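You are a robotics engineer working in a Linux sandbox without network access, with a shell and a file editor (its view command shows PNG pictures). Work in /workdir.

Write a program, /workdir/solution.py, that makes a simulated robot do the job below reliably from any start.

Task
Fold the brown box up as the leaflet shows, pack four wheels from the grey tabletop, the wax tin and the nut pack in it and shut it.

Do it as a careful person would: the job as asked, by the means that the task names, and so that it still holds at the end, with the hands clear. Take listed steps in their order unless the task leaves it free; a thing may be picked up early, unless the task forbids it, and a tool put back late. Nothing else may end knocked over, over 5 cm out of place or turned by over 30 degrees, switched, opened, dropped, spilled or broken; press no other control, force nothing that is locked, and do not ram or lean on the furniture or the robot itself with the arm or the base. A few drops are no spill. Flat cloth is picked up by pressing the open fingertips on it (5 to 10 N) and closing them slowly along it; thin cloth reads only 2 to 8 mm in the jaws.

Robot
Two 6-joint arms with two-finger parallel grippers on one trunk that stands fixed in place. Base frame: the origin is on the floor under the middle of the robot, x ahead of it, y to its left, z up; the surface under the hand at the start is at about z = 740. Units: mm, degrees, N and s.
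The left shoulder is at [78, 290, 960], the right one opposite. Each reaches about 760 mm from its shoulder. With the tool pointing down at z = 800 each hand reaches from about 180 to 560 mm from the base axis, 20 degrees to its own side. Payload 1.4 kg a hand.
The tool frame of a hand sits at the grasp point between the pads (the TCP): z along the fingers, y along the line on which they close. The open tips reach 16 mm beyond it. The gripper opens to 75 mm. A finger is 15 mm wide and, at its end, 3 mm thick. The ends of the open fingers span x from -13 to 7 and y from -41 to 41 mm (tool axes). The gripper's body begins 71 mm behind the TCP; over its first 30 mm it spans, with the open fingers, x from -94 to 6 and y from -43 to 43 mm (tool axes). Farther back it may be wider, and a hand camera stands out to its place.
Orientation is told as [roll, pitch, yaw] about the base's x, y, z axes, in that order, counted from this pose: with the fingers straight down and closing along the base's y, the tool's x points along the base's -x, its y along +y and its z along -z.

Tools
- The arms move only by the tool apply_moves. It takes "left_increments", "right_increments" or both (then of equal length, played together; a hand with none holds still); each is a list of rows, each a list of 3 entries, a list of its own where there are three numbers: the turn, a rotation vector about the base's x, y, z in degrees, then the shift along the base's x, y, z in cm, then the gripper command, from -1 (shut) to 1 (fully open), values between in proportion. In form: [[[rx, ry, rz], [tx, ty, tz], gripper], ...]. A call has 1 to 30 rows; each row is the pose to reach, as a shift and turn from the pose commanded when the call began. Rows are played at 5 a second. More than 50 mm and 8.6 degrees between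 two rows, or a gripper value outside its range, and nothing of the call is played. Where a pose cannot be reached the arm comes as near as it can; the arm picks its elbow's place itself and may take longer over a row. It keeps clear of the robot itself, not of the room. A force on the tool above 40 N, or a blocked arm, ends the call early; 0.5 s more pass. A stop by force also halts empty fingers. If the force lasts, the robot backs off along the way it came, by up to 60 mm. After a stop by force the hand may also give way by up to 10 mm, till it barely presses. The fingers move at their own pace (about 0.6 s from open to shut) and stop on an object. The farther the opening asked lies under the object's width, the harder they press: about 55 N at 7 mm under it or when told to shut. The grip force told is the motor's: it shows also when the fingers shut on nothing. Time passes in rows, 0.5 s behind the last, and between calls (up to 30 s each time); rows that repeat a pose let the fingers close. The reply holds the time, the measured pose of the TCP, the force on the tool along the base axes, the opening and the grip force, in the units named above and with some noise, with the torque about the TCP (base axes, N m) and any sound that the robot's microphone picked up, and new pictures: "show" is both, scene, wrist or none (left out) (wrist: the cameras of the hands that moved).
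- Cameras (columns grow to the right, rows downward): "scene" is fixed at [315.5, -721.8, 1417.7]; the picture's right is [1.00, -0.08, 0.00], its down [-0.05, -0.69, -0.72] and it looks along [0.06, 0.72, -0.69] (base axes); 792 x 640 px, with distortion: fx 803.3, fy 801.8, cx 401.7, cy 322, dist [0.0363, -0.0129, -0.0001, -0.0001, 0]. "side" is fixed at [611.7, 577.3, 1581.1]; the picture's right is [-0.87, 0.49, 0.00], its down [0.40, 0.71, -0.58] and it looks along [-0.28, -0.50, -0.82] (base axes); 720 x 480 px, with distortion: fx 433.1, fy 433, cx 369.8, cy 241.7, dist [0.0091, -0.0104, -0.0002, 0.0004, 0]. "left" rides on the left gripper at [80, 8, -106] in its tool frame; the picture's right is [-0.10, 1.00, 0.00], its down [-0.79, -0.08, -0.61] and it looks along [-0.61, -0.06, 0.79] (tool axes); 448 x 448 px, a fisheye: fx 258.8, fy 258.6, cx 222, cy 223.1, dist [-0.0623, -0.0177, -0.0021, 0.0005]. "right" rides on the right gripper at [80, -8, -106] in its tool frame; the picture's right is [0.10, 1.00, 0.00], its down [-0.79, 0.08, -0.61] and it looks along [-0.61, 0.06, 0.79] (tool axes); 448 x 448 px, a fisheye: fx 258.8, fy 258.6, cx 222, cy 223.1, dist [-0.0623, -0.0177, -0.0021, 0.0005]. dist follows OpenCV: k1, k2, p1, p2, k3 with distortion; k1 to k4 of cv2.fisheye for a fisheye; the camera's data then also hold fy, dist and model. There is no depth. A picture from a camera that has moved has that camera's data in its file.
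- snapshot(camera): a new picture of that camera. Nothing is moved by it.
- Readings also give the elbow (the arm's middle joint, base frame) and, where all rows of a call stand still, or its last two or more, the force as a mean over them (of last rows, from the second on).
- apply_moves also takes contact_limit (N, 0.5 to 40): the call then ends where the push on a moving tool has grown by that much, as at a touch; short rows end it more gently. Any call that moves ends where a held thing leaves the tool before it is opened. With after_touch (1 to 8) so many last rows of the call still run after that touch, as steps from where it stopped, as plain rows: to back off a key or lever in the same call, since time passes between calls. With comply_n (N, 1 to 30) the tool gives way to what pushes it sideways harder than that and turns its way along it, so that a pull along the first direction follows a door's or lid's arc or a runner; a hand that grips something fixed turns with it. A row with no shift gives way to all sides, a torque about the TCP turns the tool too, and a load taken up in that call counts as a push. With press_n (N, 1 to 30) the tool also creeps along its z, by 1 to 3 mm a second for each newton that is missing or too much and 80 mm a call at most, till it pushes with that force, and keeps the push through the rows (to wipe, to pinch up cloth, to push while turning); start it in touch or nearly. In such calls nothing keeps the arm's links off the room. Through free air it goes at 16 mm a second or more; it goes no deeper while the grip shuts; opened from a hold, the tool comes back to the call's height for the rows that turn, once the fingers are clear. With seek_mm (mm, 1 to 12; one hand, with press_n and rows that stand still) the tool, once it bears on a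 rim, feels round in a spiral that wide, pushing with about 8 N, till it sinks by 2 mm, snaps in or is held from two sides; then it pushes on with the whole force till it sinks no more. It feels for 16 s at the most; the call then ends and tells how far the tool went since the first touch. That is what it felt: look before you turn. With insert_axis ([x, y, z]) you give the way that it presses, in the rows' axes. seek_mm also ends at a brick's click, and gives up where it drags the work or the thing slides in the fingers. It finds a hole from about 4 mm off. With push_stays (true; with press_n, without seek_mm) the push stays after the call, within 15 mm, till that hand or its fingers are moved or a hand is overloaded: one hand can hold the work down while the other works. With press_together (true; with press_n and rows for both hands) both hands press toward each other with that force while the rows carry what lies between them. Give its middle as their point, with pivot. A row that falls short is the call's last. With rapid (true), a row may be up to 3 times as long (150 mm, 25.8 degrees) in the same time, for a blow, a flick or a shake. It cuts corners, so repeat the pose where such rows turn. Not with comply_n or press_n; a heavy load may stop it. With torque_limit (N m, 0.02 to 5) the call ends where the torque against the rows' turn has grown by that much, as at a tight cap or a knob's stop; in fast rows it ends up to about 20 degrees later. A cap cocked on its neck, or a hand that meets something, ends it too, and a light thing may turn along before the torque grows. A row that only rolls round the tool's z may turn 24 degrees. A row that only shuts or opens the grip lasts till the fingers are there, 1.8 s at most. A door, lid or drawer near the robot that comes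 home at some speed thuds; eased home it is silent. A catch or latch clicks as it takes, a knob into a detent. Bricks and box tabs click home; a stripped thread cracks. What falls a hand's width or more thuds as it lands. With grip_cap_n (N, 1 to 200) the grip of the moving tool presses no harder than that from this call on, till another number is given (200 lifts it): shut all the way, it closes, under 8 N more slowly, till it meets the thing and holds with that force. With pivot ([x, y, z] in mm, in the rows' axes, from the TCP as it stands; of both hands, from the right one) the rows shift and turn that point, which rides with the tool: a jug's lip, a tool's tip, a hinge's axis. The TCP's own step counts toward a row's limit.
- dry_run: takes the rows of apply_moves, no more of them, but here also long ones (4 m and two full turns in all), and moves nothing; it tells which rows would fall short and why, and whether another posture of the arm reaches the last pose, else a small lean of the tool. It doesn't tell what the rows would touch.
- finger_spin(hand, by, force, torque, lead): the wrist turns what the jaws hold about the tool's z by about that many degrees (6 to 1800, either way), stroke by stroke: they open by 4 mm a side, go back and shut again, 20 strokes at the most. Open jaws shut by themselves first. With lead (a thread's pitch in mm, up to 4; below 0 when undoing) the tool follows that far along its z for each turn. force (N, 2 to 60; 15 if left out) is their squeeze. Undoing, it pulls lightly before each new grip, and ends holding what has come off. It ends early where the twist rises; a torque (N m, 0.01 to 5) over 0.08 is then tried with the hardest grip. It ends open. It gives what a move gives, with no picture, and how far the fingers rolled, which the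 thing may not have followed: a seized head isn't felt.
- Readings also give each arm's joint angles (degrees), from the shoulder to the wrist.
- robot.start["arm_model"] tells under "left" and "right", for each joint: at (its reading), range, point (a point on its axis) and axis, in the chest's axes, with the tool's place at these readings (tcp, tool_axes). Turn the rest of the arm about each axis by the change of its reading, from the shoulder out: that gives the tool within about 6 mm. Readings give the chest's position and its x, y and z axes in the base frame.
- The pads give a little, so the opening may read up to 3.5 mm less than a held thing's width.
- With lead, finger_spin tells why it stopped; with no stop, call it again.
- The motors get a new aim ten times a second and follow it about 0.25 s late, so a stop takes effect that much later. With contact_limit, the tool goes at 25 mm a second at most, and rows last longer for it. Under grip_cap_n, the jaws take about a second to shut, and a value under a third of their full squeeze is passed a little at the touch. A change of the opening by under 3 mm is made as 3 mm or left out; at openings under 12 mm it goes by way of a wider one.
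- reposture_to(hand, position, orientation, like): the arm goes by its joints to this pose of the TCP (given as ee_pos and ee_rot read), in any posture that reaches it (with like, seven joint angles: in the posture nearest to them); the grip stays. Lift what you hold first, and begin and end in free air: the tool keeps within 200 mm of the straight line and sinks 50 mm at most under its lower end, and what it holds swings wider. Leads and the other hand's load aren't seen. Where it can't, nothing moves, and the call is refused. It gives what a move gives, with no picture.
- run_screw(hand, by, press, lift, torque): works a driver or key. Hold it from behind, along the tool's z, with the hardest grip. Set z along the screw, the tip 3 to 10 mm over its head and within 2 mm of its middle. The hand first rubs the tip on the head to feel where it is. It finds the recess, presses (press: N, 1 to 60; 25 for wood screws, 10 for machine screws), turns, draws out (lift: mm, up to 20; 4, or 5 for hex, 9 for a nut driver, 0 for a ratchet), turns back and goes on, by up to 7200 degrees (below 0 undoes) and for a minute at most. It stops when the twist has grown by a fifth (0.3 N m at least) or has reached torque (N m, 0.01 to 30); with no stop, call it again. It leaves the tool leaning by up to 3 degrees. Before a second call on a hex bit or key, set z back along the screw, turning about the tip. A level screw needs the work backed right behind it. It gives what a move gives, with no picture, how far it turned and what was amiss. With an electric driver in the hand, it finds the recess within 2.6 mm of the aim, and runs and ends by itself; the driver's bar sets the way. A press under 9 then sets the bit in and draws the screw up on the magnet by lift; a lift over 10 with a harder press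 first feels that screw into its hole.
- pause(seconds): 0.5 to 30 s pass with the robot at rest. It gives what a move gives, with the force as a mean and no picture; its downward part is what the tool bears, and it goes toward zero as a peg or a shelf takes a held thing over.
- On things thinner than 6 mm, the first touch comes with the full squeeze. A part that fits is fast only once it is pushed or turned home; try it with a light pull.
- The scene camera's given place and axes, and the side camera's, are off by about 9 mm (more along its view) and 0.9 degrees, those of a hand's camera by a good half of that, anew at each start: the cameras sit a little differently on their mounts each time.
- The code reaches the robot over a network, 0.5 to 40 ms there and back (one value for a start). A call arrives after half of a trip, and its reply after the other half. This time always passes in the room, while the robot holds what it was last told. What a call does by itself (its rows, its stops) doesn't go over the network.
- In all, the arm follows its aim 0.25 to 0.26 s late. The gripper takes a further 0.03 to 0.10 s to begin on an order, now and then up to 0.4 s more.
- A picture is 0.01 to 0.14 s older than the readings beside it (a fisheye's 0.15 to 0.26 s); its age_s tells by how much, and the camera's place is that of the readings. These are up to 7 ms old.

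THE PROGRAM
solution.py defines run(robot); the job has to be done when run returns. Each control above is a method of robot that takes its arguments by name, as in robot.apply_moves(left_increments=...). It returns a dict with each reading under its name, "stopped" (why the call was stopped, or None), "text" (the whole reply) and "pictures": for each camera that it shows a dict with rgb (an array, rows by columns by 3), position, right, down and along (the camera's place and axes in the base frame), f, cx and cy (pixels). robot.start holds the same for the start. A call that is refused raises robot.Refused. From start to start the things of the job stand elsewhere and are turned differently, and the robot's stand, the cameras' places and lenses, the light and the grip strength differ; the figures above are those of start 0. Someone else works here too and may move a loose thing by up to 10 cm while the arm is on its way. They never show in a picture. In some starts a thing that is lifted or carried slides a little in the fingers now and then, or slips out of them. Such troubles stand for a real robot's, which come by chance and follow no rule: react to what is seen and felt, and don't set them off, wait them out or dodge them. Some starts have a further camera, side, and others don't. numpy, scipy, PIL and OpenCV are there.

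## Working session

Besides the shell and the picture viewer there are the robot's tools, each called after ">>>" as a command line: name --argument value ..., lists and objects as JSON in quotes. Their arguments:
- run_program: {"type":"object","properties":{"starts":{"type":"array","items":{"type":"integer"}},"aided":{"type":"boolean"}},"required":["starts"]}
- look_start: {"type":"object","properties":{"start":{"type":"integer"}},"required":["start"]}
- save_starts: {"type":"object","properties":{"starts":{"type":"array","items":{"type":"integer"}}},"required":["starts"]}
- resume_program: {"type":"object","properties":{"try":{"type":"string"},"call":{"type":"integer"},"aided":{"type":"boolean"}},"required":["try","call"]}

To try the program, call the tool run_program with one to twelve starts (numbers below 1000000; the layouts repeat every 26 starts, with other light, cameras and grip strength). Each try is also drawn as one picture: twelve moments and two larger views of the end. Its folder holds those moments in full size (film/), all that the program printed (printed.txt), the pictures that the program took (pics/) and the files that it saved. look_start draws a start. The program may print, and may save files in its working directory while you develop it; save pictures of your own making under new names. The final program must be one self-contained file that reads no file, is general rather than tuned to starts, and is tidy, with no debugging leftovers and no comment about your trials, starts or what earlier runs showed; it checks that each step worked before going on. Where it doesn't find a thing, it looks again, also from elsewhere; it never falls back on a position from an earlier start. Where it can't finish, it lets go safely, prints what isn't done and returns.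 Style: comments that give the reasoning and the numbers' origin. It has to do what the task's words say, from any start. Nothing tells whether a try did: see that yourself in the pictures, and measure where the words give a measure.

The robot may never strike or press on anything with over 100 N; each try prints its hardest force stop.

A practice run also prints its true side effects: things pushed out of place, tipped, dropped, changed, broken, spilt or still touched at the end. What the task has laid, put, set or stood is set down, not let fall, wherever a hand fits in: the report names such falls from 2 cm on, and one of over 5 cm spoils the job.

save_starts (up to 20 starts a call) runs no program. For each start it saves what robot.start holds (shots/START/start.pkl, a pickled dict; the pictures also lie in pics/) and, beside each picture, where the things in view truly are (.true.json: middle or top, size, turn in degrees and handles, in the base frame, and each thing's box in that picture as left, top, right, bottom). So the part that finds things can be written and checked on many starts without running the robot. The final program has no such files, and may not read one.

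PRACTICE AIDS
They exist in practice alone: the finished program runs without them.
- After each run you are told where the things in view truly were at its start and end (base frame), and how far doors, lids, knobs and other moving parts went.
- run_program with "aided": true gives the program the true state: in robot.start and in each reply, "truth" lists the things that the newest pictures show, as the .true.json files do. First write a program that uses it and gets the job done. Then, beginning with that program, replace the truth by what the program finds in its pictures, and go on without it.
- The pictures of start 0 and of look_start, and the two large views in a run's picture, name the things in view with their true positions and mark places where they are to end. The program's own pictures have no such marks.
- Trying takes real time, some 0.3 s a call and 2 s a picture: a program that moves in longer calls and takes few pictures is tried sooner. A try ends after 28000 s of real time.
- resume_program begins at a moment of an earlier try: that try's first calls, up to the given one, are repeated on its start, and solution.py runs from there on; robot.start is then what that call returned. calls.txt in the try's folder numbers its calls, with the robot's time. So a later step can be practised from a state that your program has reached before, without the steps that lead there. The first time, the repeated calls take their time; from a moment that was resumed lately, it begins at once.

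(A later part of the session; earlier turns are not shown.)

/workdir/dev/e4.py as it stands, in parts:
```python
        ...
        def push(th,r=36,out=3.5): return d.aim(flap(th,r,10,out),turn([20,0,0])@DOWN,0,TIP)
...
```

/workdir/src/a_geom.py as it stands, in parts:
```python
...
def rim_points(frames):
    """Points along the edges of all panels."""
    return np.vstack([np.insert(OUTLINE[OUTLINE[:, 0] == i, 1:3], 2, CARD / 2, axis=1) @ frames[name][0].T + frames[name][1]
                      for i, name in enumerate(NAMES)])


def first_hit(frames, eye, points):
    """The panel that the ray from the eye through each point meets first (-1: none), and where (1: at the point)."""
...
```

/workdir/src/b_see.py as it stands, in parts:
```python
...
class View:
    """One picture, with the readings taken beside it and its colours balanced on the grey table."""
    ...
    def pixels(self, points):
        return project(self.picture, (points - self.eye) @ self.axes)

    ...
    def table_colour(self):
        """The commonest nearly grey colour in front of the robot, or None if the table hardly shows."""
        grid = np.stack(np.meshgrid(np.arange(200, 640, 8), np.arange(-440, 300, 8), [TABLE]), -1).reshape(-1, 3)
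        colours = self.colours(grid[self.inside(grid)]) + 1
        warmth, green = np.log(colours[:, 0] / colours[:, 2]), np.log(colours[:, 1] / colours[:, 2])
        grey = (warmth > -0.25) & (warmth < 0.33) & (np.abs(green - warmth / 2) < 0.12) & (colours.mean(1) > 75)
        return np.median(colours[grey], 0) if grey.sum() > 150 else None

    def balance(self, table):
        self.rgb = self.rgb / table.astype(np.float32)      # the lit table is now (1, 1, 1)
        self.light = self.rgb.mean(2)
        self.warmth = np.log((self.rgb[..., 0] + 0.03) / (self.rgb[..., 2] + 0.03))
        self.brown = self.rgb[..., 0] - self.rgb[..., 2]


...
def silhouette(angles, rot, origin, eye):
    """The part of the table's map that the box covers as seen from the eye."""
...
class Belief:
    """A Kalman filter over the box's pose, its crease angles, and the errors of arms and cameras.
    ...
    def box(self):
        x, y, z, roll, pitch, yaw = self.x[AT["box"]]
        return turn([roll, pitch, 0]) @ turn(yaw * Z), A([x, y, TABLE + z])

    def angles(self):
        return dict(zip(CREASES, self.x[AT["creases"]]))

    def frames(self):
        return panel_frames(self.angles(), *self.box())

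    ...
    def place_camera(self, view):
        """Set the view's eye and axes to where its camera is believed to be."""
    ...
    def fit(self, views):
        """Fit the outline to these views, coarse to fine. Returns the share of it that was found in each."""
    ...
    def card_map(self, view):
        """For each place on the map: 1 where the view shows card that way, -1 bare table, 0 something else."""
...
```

```bash
cd /workdir && P(){ sed 's/ stops so far: [0-9]*, the hardest at [0-9]* N//' runs/053_start$1/printed.txt | awk "/^== $2 /,/^== $3 /" | cut -c1-${4:-150}; }; for s in 5 22 23 4 7 12; do echo ---$s; P $s 5 7 | grep -E 'fold_ear:14(1[4-8])|OBS'; done; grep -n "speed=80, rest=25" solution.py
```

```text
---5
  6 fold_ear:1414 r -42,-105,51 d -10,6,2 F -4,0,3 w19 
  6 fold_ear:1415 r -89,-82,55 d -1,0,0 F 3,0,-1 w70 
  6 fold_ear:1416 r -89,-82,100 d -1,2,1 F 2,-1,-2 w70 
  6 fold_ear:1418 l 10,69,48 d -1,0,1 F 4,-2,-1 w0 
  6 fold_ear:1418 l -108,271,220 d -2,-0,1 F 4,-3,1 w75 
  7 OBS 394,-53,-1 -> 396,-54,1 err [4.3 6.9 0.7] 100% feR=70/72
  7 fold_ear:1414 l -42,105,51 d -5,-1,1 F -3,2,2 w19 
  7 fold_ear:1415 l -89,83,56 d -1,3,1 F 2,-1,0 w70 
  7 fold_ear:1416 l -89,83,101 d -0,2,1 F -0,-1,-2 w70 
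  7 fold_ear:1418 r 10,-69,48 d 3,0,3 F 3,1,-1 w0 
  7 fold_ear:1418 r -111,-325,220 d 1,1,0 F 4,-0,1 w75 
  8 OBS 396,-54,1 -> 396,-54,1 err [4.4 7.  0.7] 100% feL=83/85
---22
  5 fold_ear:1414 r -42,-104,51 d -4,4,1 F -2,-2,2 w19 
  5 fold_ear:1415 r -89,-81,55 d -0,-1,-0 F 2,-0,-1 w70 
  5 fold_ear:1416 r -89,-81,100 d -0,1,0 F 1,1,-3 w70 
  5 fold_ear:1418 l 9,69,48 d -0,1,-0 F 4,-1,-1 w0 
  5 fold_ear:1418 l -121,278,220 d -1,-1,1 F 3,-1,1 w75 
  6 OBS 394,-64,-3 -> 395,-65,-3 err [-14.4   1.2  -0.1] 100% feR=87/87
  6 fold_ear:1414 l -42,105,51 d -6,-8,9 F -4,2,4 w19 
  6 fold_ear:1415 l -89,82,55 d -1,1,-1 F 3,-1,-1 w70 
  6 fold_ear:1416 l -89,82,100 d 1,-0,0 F 1,1,-1 w70 
  6 fold_ear:1418 r 11,-69,48 d 0,1,-0 F 4,-0,-2 w0 
  6 fold_ear:1418 r -87,-320,220 d -1,-1,1 F 1,-0,-1 w75 
  7 OBS 395,-65,-3 -> 395,-65,-3 err [-13.7   1.    0.6] 100% feL=73/75
---23
  5 fold_ear:1414 r -42,-104,51 d -3,4,1 F -3,-0,2 w18 
  5 fold_ear:1415 r -89,-82,55 d -0,1,-0 F 2,0,-1 w70 
  5 fold_ear:1416 r -89,-82,100 d 0,0,-0 F -1,-0,-2 w70 
  5 fold_ear:1418 l 10,69,48 d -1,1,-2 F 1,-1,-2 w0 
  5 fold_ear:1418 l -108,273,220 d 0,0,1 F 3,-3,1 w74 
  6 OBS 394,-54,-1 -> 395,-55,-1 err [-9.4  3.3  0.5] 100% feR=87/77
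  6 fold_ear:1414 l -42,106,51 d -5,-4,2 F -3,1,2 w18 
  6 fold_ear:1415 l -89,83,56 d 1,1,-1 F 3,-1,-1 w70 
  6 fold_ear:1416 l -89,83,101 d 1,1,-0 F 1,1,-2 w70 
  6 fold_ear:1418 r 10,-69,48 d 1,-1,-1 F -2,0,-3 w0 
  6 fold_ear:1418 r -102,-326,221 d -1,-0,-1 F 3,-0,1 w75 
  7 OBS 395,-55,-1 -> 395,-54,-1 err [-10.2   2.7   0.4] 99% feL=83/86 feR=88/77
---4
  5 fold_ear:1414 r -42,-104,51 d -4,3,1 F -4,-1,2 w18 
  5 fold_ear:1415 r -89,-81,55 d 1,0,0 F 2,-1,1 w70 
  5 fold_ear:1416 r -89,-81,100 d -0,-0,1 F -0,0,-3 w70 
  5 fold_ear:1418 l 10,69,48 d -1,-0,-1 F 2,-1,-2 w0 
  5 fold_ear:1418 l -92,278,220 d -1,-0,-0 F -1,1,-1 w75 
  6 OBS 383,-57,0 -> 383,-58,1 err [-4.7 -2.2 -0.4] 100% feR=87/86
  6 fold_ear:1414 l -42,105,51 d -2,-4,2 F -2,1,2 w19 
  6 fold_ear:1415 l -89,82,55 d -1,1,-0 F 3,-2,-1 w70 
  6 fold_ear:1416 l -89,82,100 d -0,-1,1 F -0,2,-2 w70 
  6 fold_ear:1418 r 10,-69,48 d -0,0,-0 F 1,1,-3 w0 
  6 fold_ear:1418 r -97,-321,220 d -2,-0,1 F 2,-1,-0 w75 
  7 OBS 383,-58,1 -> 383,-58,0 err [-5.5 -3.  -0.5] 100% feL=85/87
---7
  5 fold_ear:1414 r -42,-104,51 d -3,3,1 F -1,1,3 w19 
  5 fold_ear:1415 r -89,-81,55 d -1,-1,-0 F 3,0,-1 w70 
  5 fold_ear:1416 r -89,-81,100 d 1,-0,1 F 1,-1,-3 w70 
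  5 fold_ear:1418 l 10,69,48 d -1,-0,-1 F 3,-2,-1 w0 
  5 fold_ear:1418 l -106,276,221 d -1,-2,0 F 3,-2,2 w75 
  6 OBS 395,-56,-0 -> 395,-56,0 err [-0.6 -0.3  0. ] 100% feR=86/88
  6 fold_ear:1414 l -42,105,51 d -4,-2,2 F -4,1,3 w19 
  6 fold_ear:1415 l -89,83,56 d -0,1,-1 F 3,-3,0 w70 
  6 fold_ear:1416 l -89,83,101 d -1,-0,0 F 0,1,-2 w70 
  6 fold_ear:1418 r 10,-69,48 d -1,-1,0 F 1,1,-2 w0 
  6 fold_ear:1418 r -106,-324,220 d -2,-0,-0 F -0,1,-0 w75 
  7 OBS 395,-56,0 -> 396,-56,-0 err [-0.4 -0.8 -0.1] 100% feL=86/86
---12
  6 fold_ear:1414 r -42,-104,51 d -3,4,2 F -3,-1,2 w18 
  6 fold_ear:1415 r -89,-81,55 d 0,0,-0 F 3,1,-1 w70 
  6 fold_ear:1416 r -89,-81,100 d -0,-1,2 F 0,-0,-1 w70 
  6 fold_ear:1418 l 9,69,48 d 1,-0,-0 F 5,-3,-2 w0 
  6 fold_ear:1418 l -119,280,220 d -1,-0,0 F 3,-2,2 w75 
  7 OBS 397,-65,-2 -> 398,-65,-2 err [-3.3  2.1  0. ] 100% feR=83/85 beR=2/-3
  7 fold_ear:1414 l -42,106,51 d -3,-3,2 F -3,1,2 w18 
  7 fold_ear:1415 l -89,83,56 d -0,1,-1 F 3,-3,-2 w70 
  7 fold_ear:1416 l -89,83,101 d 1,1,-0 F 0,-0,-1 w70 
  7 fold_ear:1418 r 11,-69,48 d 0,1,-0 F 3,1,-3 w0 
  7 fold_ear:1418 r -97,-319,220 d -1,1,-1 F -2,0,-0 w75 
  8 OBS 398,-65,-2 -> 398,-65,-2 err [-3.   1.4 -0.1] 100% feL=85/87 beR=1/-3
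1414:        self.go(side, *[against(a, 70) for a in steps(start, 130)], *map(closing, steps(130, 162)), speed=80, rest=25, yielding=True)
```

```bash
cd /workdir && P(){ sed 's/ stops so far: [0-9]*, the hardest at [0-9]* N//' runs/053_start$1/printed.txt | awk "/^== $2 /,/^== $3 /" | cut -c1-${4:-150}; }; for s in 23; do echo ---$s; P $s 7 8 | grep -v -E 'look_at|observe:' | head -46; done;  for s in 7 22; do echo ---$s; P $s 7 8 | grep -v -E 'look_at|observe:' | sed -n '9,60p' | cut -c14-; done
```

```text
---23
== 7 fold and lock the front wall (real 787)
  7 take_side:1309 r 15,-125,75 d 2,-1,-1 F -4,0,1 w36 
  7 take_side:1310 r 15,-116,26 d -0,-1,-1 F -0,-1,1 w36 
  7 take_side:1311 r 15,-116,26 d -1,-0,-3 F -3,-1,2 w2 
  7 take_side:1311 r 14,-116,23 d 0,0,-0 F 4,-0,3 w2 
  7 raise_fron:1431 r 14,-111,23 d -1,-0,2 F -8,-4,2 w2 
  7 carry_box:1255 r -40,-98,23 d -0,3,1 F 2,1,-1 w2 
  8 OBS 430,-70,-50 -> 429,-58,-49 err [-9.9  4.5  0. ] 97% feR=89/77
  8 tip_box:1273 r 26,-118,43 d 3,2,-1 F -3,-2,2 w2 
  8 raise_fron:1437 l -200,25,17 d 2,2,0 F -0,1,3 w0 
  8 raise_fron:1438 l -155,25,14 d -2,1,-2 F -1,-0,3 w0 
  8 raise_fron:1440 r 21,-118,23 d 3,4,-0 F 5,2,4 w2 
  8 raise_fron:1441 l -149,25,21 d -2,5,1 F -3,2,-5 w0 
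  8 raise_fron:1442 l -80,25,78 d 2,2,2 F -4,1,-0 w43 
  8 roll_front:1462 r 14,-123,22 d 3,5,0 F 2,2,2 w2 
  8 roll_front:1463 l -75,25,93 d 9,-0,12 F -1,-2,-2 w43 
  8 roll_front:1463 l -75,25,93 d 9,-1,11 F 0,-1,-1 w43 
  8 roll_front:1463 l -75,25,93 d 9,-1,11 F -0,0,-1 w43 
  8 roll_front:1463 l -75,25,93 d 8,-0,10 F -0,-0,0 w43 
  8 roll_front:1463 l -67,25,90 d 8,-3,9 F -4,-0,7 w52 
  8 roll_front:1463 l -67,25,90 d 8,-1,9 F -0,-0,4 w52 
  8 roll_front:1463 l -67,25,90 d 8,-1,8 F -3,-2,7 w52 
  8 roll_front:1463 l -67,25,90 d 8,-1,8 F -2,0,7 w52 
  8 roll_front:1463 l -60,25,87 d 7,-2,6 F -2,-1,9 w57 
  8 roll_front:1463 l -60,25,87 d 7,-2,6 F -1,-0,9 w57 
  8 roll_front:1463 l -60,25,87 d 7,-2,6 F 2,-1,8 w57 
  8 roll_front:1463 l -60,25,87 d 6,-2,6 F 2,-3,8 w57 
  8 roll_front:1463 l -53,25,81 d -22,-2,-20 F 0,-1,7 w57 
  8 roll_front:1463 l -53,25,81 d -33,-1,-31 F -4,-2,7 w57 
  8 roll_front:1463 l -53,25,81 d -28,-0,-29 F -3,-2,5 w57 
  8 roll_front:1463 l -53,25,81 d -17,0,-20 F -2,-1,3 w56 
  8 roll_front:1463 l -47,25,75 d -13,-1,-16 F -5,-0,3 w56 
  8 roll_front:1463 l -47,25,75 d -11,-1,-14 F -1,1,1 w56 
  8 roll_front:1463 l -47,25,75 d -8,-0,-10 F -1,-1,1 w56 
  8 roll_front:1463 l -47,25,75 d -5,1,-9 F -4,-1,1 w56 
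  8 roll_front:1463 l -43,25,67 d -3,1,3 F -5,-0,1 w54 
  8 roll_front:1463 l -41,25,59 d 1,1,7 F -5,1,4 w49 
  8 roll_front:1463 l -41,25,59 d 1,1,6 F -5,-0,5 w49 
  8 roll_front:1463 l -41,25,59 d 4,1,1 F -2,-2,3 w49 
  8 roll_front:1463 l -40,25,50 d 4,1,5 F -6,-2,5 w46 
  8 roll_front:1463 l -41,25,42 d 3,1,8 F -6,-1,7 w43 
  8 roll_front:1463 l -41,25,42 d 2,1,7 F -5,-0,8 w43 
  8 roll_front:1463 l -41,25,42 d 2,1,6 F -4,0,10 w43 
  8 roll_front:1463 l -41,25,42 d 2,1,5 F -3,-1,10 w43 
  8 roll_front:1463 l -44,25,34 d 2,1,9 F -8,-1,13 w39 
  8 roll_front:1463 l -44,25,34 d 2,1,8 F -7,-1,14 w39 
---7
273 r 22,-115,46 d 2,-0,-3 F -2,-3,1 w2 
n:1437 l -200,25,17 d 1,1,1 F -0,2,4 w0 
n:1438 l -155,25,14 d -3,2,-3 F -2,1,2 w0 
n:1440 r 17,-115,25 d 4,-1,-1 F 4,3,2 w2 
n:1441 l -149,25,21 d 3,3,5 F -3,0,-4 w0 
n:1442 l -80,25,78 d 3,-0,3 F -4,0,2 w42 
t:1462 r 11,-114,25 d 5,0,-1 F 2,3,4 w2 
t:1463 l -75,25,93 d 4,-1,5 F -6,-1,-1 w42 
t:1463 l -75,25,93 d 4,-1,5 F 1,-0,-2 w42 
t:1463 l -75,25,93 d 3,-0,4 F -3,0,-1 w42 
t:1463 l -67,25,90 d -7,-1,-10 F -5,0,2 w52 
t:1463 l -67,25,90 d -6,-0,-10 F -5,-1,4 w52 
t:1463 l -67,25,90 d -6,-1,-9 F -6,-0,1 w52 
t:1463 l -67,25,90 d -3,-0,-6 F -6,1,1 w52 
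t:1463 l -60,25,87 d -4,1,-3 F -9,-0,5 w56 
t:1463 l -53,25,81 d -4,0,-2 F -9,-0,5 w56 
t:1463 l -47,25,75 d -3,0,-3 F -8,0,5 w57 
t:1463 l -43,25,67 d -4,0,-1 F -7,-1,5 w53 
t:1463 l -41,25,59 d -6,-0,2 F -8,-0,7 w49 
t:1463 l -41,25,59 d -5,-0,0 F -8,-0,7 w49 
t:1463 l -40,25,50 d 6,1,3 F -11,0,8 w46 
t:1463 l -40,25,50 d 5,1,3 F -8,-1,8 w46 
t:1463 l -40,25,50 d 5,1,3 F -4,1,7 w46 
t:1463 l -40,25,50 d 5,1,2 F -7,1,7 w46 
t:1463 l -41,25,42 d 3,1,6 F -8,1,8 w43 
t:1463 l -41,25,42 d 3,1,4 F -8,-0,8 w43 
t:1463 l -44,25,34 d 2,1,3 F -8,0,9 w39 
t:1464 l -83,25,24 d 0,0,-0 F -7,0,9 w34 
t:1464 l -83,25,15 d -0,-2,-9 F -4,1,5 w31 
t:1464 l -83,25,15 d 0,-2,-9 F -4,1,4 w31 
t:1464 l -83,25,15 d 0,-2,-9 F -4,0,3 w31 
t:1464 l -83,25,15 d -0,-2,-9 F -6,0,0 w31 
t:1466 l -83,25,17 d 0,-1,-10 F -2,-0,-2 w23 
t:1466 l -83,25,17 d -0,-1,-9 F -3,-0,-2 w14 
t:1466 l -83,25,17 d 1,-1,-10 F 3,1,0 w9 
t:1468 l -83,25,17 d 1,-1,-10 F 0,1,-0 w9 
t:1469 l -83,25,17 d -4,-3,-15 F 1,0,20 w9 
t:1470 l -83,25,17 d -1,-0,-11 F 1,-0,-0 w9 
t:1477 r 28,-115,72 d 1,0,-3 F 2,3,-2 w30 
t:1477 r 147,-308,220 d 1,-1,-3 F 2,3,1 w75 
t:1478 l -83,25,87 d -2,1,-1 F -0,-0,-3 w35 
t:1479 l -79,-0,65 d 2,-1,1 F -0,0,2 w0 
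t:1479 l -78,0,49 d 1,-1,7 F 2,1,4 w0 
t:1479 l -78,0,52 d 1,-2,-1 F -4,-1,24 w0  heard: click, click
t:1480 l -78,0,52 d 1,-2,-1 F -2,-1,25 w0 
t:1481 l -78,0,102 d -0,-1,-1 F -0,-1,-1 w0 
t:1481 l -318,71,220 d 1,-1,1 F 3,1,1 w75 
71,-51 -> 434,-70,-51 err [-1.3 -1.  -0.2] 100% F=88/89 T=85/88 I=95/91
1.4
 right back ear in (real 1093)
---22
273 r 22,-115,46 d 2,1,-2 F -3,-2,1 w2 
n:1437 l -200,25,17 d 2,0,1 F -1,1,4 w0 
n:1438 l -155,25,14 d -3,1,-3 F -3,1,4 w0 
n:1440 r 16,-115,25 d 4,1,-1 F 4,0,4 w2 
n:1441 l -149,25,21 d 1,4,5 F -4,2,-3 w0 
n:1442 l -80,25,78 d 4,1,5 F -6,1,2 w43 
t:1462 r 10,-120,24 d 5,2,-0 F 2,2,3 w2 
t:1463 l -75,25,93 d 4,-1,5 F -2,-0,0 w40 
t:1463 l -75,25,93 d 4,-1,5 F -3,-1,-0 w40 
t:1463 l -75,25,93 d 4,-1,5 F -4,-1,-0 w40 
t:1463 l -75,25,93 d 4,-1,5 F -1,-2,1 w40 
t:1463 l -67,25,90 d -11,-2,-17 F -7,-1,3 w52 
t:1463 l -67,25,90 d -11,-1,-16 F -6,-0,0 w52 
t:1463 l -67,25,90 d -10,-0,-15 F -8,-1,1 w52 
t:1463 l -67,25,90 d -5,2,-9 F -6,-1,-0 w52 
t:1463 l -60,25,87 d -6,2,-4 F -7,1,2 w56 
t:1463 l -60,25,87 d -5,2,-4 F -10,1,1 w56 
t:1463 l -60,25,87 d -5,2,-4 F -9,2,1 w56 
t:1463 l -60,25,87 d -4,3,-4 F -8,2,1 w56 
t:1463 l -53,25,81 d -4,2,-2 F -11,2,3 w56 
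t:1463 l -47,25,75 d -5,2,-2 F -10,2,4 w56 
t:1463 l -43,25,67 d -4,1,-2 F -10,2,4 w53 
t:1463 l -41,25,59 d 4,0,5 F -10,2,6 w49 
t:1463 l -41,25,59 d 6,-0,4 F -6,1,6 w49 
t:1463 l -41,25,59 d 9,-1,5 F -4,3,4 w49 
t:1463 l -41,25,59 d 10,-1,4 F -4,-0,5 w49 
t:1463 l -40,25,50 d 8,-1,8 F -8,0,6 w46 
t:1463 l -40,25,50 d 8,-1,7 F -7,1,8 w46 
t:1463 l -40,25,50 d 8,-1,6 F -5,0,8 w46 
t:1463 l -40,25,50 d 8,-1,6 F -2,-0,8 w46 
t:1463 l -41,25,42 d 5,-1,8 F -9,-1,10 w43 
t:1463 l -41,25,42 d 4,-1,6 F -5,0,12 w43 
t:1463 l -41,25,42 d 4,-0,1 F -3,0,12 w42 
t:1463 l -44,25,34 d 4,0,3 F -6,-1,10 w39 
t:1464 l -83,25,24 d 3,-1,1 F -5,0,5 w35 
t:1464 l -83,25,15 d 2,1,-4 F -8,-1,8 w30 
t:1466 l -83,25,17 d 3,2,-4 F 2,-1,2 w22 
t:1466 l -83,25,17 d 4,2,-4 F 1,1,2 w16 
t:1466 l -83,25,17 d 4,1,-3 F 4,1,1 w8 
t:1468 l -83,25,17 d 4,2,-3 F 2,1,1 w9 
t:1469 l -83,25,17 d -1,-1,-12 F 2,-0,21 w9 
t:1470 l -83,25,17 d 2,2,-4 F 2,-0,-1 w8 
t:1477 r 27,-120,71 d 1,-0,-1 F 0,0,-1 w30 
t:1477 r 149,-310,220 d 0,1,1 F 3,1,1 w72 
t:1478 l -83,25,87 d -1,2,-1 F 0,0,-2 w35 
t:1479 l -79,-0,65 d -1,-1,-1 F 1,0,2 w0 
t:1479 l -78,0,49 d -0,-0,6 F 2,-0,5 w0 
t:1479 l -78,0,52 d 0,-2,-3 F -0,-1,23 w0  heard: click, click
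t:1480 l -78,0,52 d -0,-2,-3 F 1,-1,24 w0 
t:1481 l -78,0,102 d -1,-0,-2 F -1,0,-2 w0 
t:1481 l -322,61,219 d -1,-0,1 F 3,1,1 w75 
71,-52 -> 440,-72,-53 err [-12.7   1.9  -0.1] 100% F=89/89 T=85/84 I=95/95
```

```bash
cd /workdir && cp solution.py dev/sol_053.py && cat > solution.py <<'P'
def run(robot):
    r=robot.start
    print(r['text'][:900])
    for c in ('scene','left','right'):
        p=robot.snapshot(camera=c)
        print([(t['name'],t.get('centre'),t.get('tilt'),t.get('now')) for t in p.get('truth',[]) if t['name'] in('brown box','brown box front wall','brown box inner wall','brown box wall top')])
P
```

```text
(no output)
```

>>> resume_program --try "053_start12" --call 271 --aided true

```text
start 12: the program ran to its end; ended at 532 s after 3 calls; force stops 0; side effects: tyre box front is still touched; tyre box inner is still touched; picture: runs/054_start12/film.png
truly, at the start (base frame, mm): brown box middle [305.0, -173.0, 741.0], turned -94.0 degrees; wheel middle [253.0, 171.0, 754.0], turned -43.0 degrees; brown box inside top [307.0, -173.0, 743.0], turned -94.0 degrees; wheel middle [440.0, 60.0, 754.0], turned -57.0 degrees; wheel middle [399.0, 193.0, 754.0], turned -60.0 degrees; wheel middle [306.0, 40.0, 754.0], turned -100.0 degrees; wax tin middle [379.0, -391.0, 753.0], turned -101.0 degrees; nut pack middle [486.0, -402.0, 751.0], turned -73.0 degrees; brown box right side middle [295.0, -309.0, 741.0], turned to 0.0 degrees (shut 90.0, open 0.0); brown box left side middle [315.0, -38.0, 741.0], turned to 0.0 degrees (shut 90.0, open 0.0); brown box right back ear middle [400.0, -317.0, 741.0], turned to 0.0 degrees (shut 90.0, open 0.0); brown box left front ear middle [208.0, -30.0, 741.0], turned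 to -0.0 degrees (shut 90.0, open 0.0); brown box back wall middle [411.0, -181.0, 741.0], turned to -0.0 degrees (shut 90.0, open 0.0); brown box right front ear middle [188.0, -301.0, 741.0], turned to -0.0 degrees (shut 90.0, open 0.0); brown box left back ear middle [420.0, -46.0, 741.0], turned to 0.0 degrees (shut 90.0, open 0.0); brown box front wall middle [199.0, -165.0, 741.0], turned to -0.0 degrees (shut 90.0, open 0.0)
truly, at the end (base frame, mm): brown box middle [431.0, -58.0, 796.0], turned -141.0 degrees; wheel middle [315.0, 255.0, 754.0], turned -51.0 degrees; brown box inside top [432.0, -59.0, 798.0], turned -141.0 degrees; wheel middle [417.0, 235.0, 754.0], turned -50.0 degrees; wheel middle [376.0, 334.0, 754.0], turned -43.0 degrees; wheel middle [297.0, 375.0, 754.0], turned 76.0 degrees; wax tin middle [379.0, -391.0, 753.0], turned -101.0 degrees; nut pack middle [436.0, -470.0, 751.0], turned -115.0 degrees; brown box inner wall middle [393.0, -13.0, 839.0], turned to 86.7 degrees (shut 90.0, open 0.0); brown box front wall middle [381.0, 3.0, 833.0], turned to 86.7 degrees (shut 90.0, open 0.0); brown box wall top middle [383.0, -2.0, 859.0], turned to 58.5 degrees (shut 90.0, open 0.0); brown box left front ear middle [448.0, 51.0, 836.0], turned to 89.3 degrees (shut 90.0, open 0.0); brown box right front ear middle [319.0, -53.0, 830.0], turned to 89.3 degrees (shut 90.0, open 0.0); brown box left side middle [520.0, 9.0, 824.0], turned to 88.0 degrees (shut 90.0, open 0.0); brown box right side middle [345.0, -132.0, 817.0], turned to 88.1 degrees (shut 90.0, open 0.0); brown box back wall middle [497.0, -139.0, 780.0], turned to -1.0 degrees (shut 90.0, open 0.0)
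truly, parts that move: brown box right side turns from 90 (shut) to 0 (open) degrees: 0 at the start, 0 to 141.5 on the way, 88.1 at the end; brown box left side turns from 90 (shut) to 0 (open) degrees: 0 at the start, 0 to 138.6 on the way, 88 at the end; brown box right back ear turns from 90 (shut) to 0 (open) degrees: 0 at the start, -13.8 to 47.7 on the way, -2.5 at the end; brown box left front ear turns from 90 (shut) to 0 (open) degrees: -0 at the start, -6 to 150.8 on the way, 89.3 at the end; brown box back wall turns from 90 (shut) to 0 (open) degrees: -0 at the start, -1 to 4.4 on the way, -1 at the end; brown box right front ear turns from 90 (shut) to 0 (open) degrees: -0 at the start, -11.6 to 146.8 on the way, 89.3 at the end; brown box left back ear turns from 90 (shut) to 0 (open) degrees: 0 at the start, -6.2 to 1.3 on the way, -1.1 at the end; brown box front wall turns from 90 (shut) to 0 (open) degrees: -0 at the start, -0 to 91.5 on the way, 86.7 at the end
time: 531.7
left_ee_pos: [407.7, -1.8, 837.5]
left_ee_rot: [1.3, -2.0, -142.7]
left_ft_force: [-0.3, 0.6, -2.8]
left_wrist_torque: [-0.02, 0.03, -0.01]
left_opening: 35.1
left_grip_force: 3.3
left_joint angles: [45.6, 44.8, 0.0, 74.7, 59.5, 87.8, -97.1]
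left_elbow: [204.0, 152.9, 1147.0]
right_ee_pos: [290.7, -382.3, 958.9]
right_ee_rot: [-0.8, -0.4, -1.3]
right_ft_force: [0.3, 0.0, -0.3]
right_wrist_torque: [0.01, -0.05, -0.05]
right_opening: 75.1
right_grip_force: 0.2
right_joint angles: [-16.5, 2.9, 0.0, 106.3, 70.2, 90.6, -15.1]
right_elbow: [92.0, -308.9, 1223.8]
left joints allow a turn about the tool's z of: [20.0, -220.0]
chest position: [0.1, -0.1, 960.1]
chest axes: [[1.0, 0.0, 0.0], [0.0, 1.0, 0.0], [0.0, 0.0, 1.0]]
[('brown box', [431.0, -58.0, 796.0], 9, None), ('brown box inner wall', [393.0, -13.0, 839.0], None, 86.7), ('brown box front wall', [381.0, 3.0, 833.0], None, 86.7), ('brown box wall top', [383.0, -2.0, 859.0], None, 58.5)]
[('brown box', [431.0, -58.0, 796.0], 9, None), ('brown box inner wall', [393.0, -13.0, 839.0], None, 86.7), ('brown box front wall', [381.0, 3.0, 833.0], None, 86.7), ('brown box wall top', [383.0, -2.0, 859.0], None, 58.5)]
[('brown box', [431.0, -58.0, 796.0], 9, None), ('brown box inner wall', [393.0, -13.0, 839.0], None, 86.7), ('brown box front wall', [381.0, 3.0, 833.0], None, 86.7), ('brown box wall top', [383.0, -2.0, 859.0], None, 58.5)]
```

```bash
cd /workdir
cp dev/sol_053.py solution.py; cat > dev/obs.py <<'P'
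# offline look at saved observes: load(run,n) -> belief, views, truth
import sys,types,pickle,glob
sol=types.ModuleType('s'); exec(compile(open('solution.py').read(),'solution.py','exec'),sol.__dict__)
globals().update({k:v for k,v in sol.__dict__.items() if not k.startswith('__')})
def load(run,n):
    st,vs,cols,t=pickle.load(open(f'runs/{run}/obs{n:02d}.pkl','rb'))
    b=Belief(); b.x,b.cov=st['x'].copy(),st['cov'].copy(); b.table_colours=cols; views=[]
    for d in vs:
        v=View.__new__(View); v.__dict__.update(d); v.rgb=cv2.GaussianBlur(v.picture['rgb'].astype(np.float32),(0,0),0.7)
        b.place_camera(v); c=v.table_colour(); v.balance(c if c is not None else cols.get(v.name,np.full(3,120.))); views.append(v)
    return b,views,t
def draw(b,views,size=420,name='dev/v.png',half=260):
    out=[]
    for v in views:
        b.place_camera(v); im=np.ascontiguousarray(v.picture['rgb'][...,::-1]); k=3; im=cv2.resize(im,None,fx=k,fy=k,interpolation=cv2.INTER_CUBIC)
        fr=b.frames(); P=rim_points(fr); vis=first_hit(fr,v.eye,P)[1]>0.985; px=v.pixels(P)
        for p in px[vis]: cv2.circle(im,tuple(((p+.5)*k).astype(int)),2,(0,255,0),-1)
        lo,hi=px.min(0)-25,px.max(0)+25; c=(lo+hi)/2; r=min(max(hi-lo)/2,260)
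        M=np.array([[size/(2*r*k),0,size/2-c[0]*size/(2*r)],[0,size/(2*r*k),size/2-c[1]*size/(2*r)]])
        out.append(cv2.warpAffine(cv2.GaussianBlur(im,(0,0),.8),M,(size,size)))
    cv2.imwrite(name,np.hstack(out)); return np.hstack(out)
P
python3 - <<'P'
exec(open('dev/obs.py').read())
b,views,t=load('053_start22',21)
maps=[b.card_map(v) for v in views]
print(b.fit(views),b.angles()['lid flap'],[v.name for v in views])
for v,m in zip(views,maps):
    print(v.name,[int((m*silhouette({**b.angles(),'lid flap':a},*b.box(),v.eye)).sum()) for a in range(0,131,10)])
im=draw(b,views)
cv2.imwrite('dev/v.png',np.vstack([im,np.hstack([cv2.cvtColor(cv2.resize(((m[::-1,::-1]+1)*100+50*silhouette(b.angles(),*b.box(),v.eye)[::-1,::-1]).astype(np.uint8),(420,250)),cv2.COLOR_GRAY2BGR) for v,m in zip(views,maps)])]))
P
```

```text
[np.float64(0.875), np.float64(0.8153846153846154), np.float64(0.8129032258064516), np.float64(0.9813084112149533)] 70.98917050509675 ['scene', 'side', 'left', 'right']
scene [1179, 1237, 1223, 1221, 1218, 1218, 1220, 1225, 1228, 1228, 1228, 1228, 1228, 1228]
side [3248, 3300, 3252, 3252, 3252, 3252, 3252, 3252, 3252, 3252, 3252, 3252, 3252, 3252]
left [10733, 10733, 10733, 10733, 10733, 10733, 10733, 10733, 10733, 10733, 10733, 10733, 10733, 10733]
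right [8348, 8348, 8348, 8348, 8348, 8348, 8348, 8348, 8348, 8348, 8348, 8348, 8348, 8348]
```

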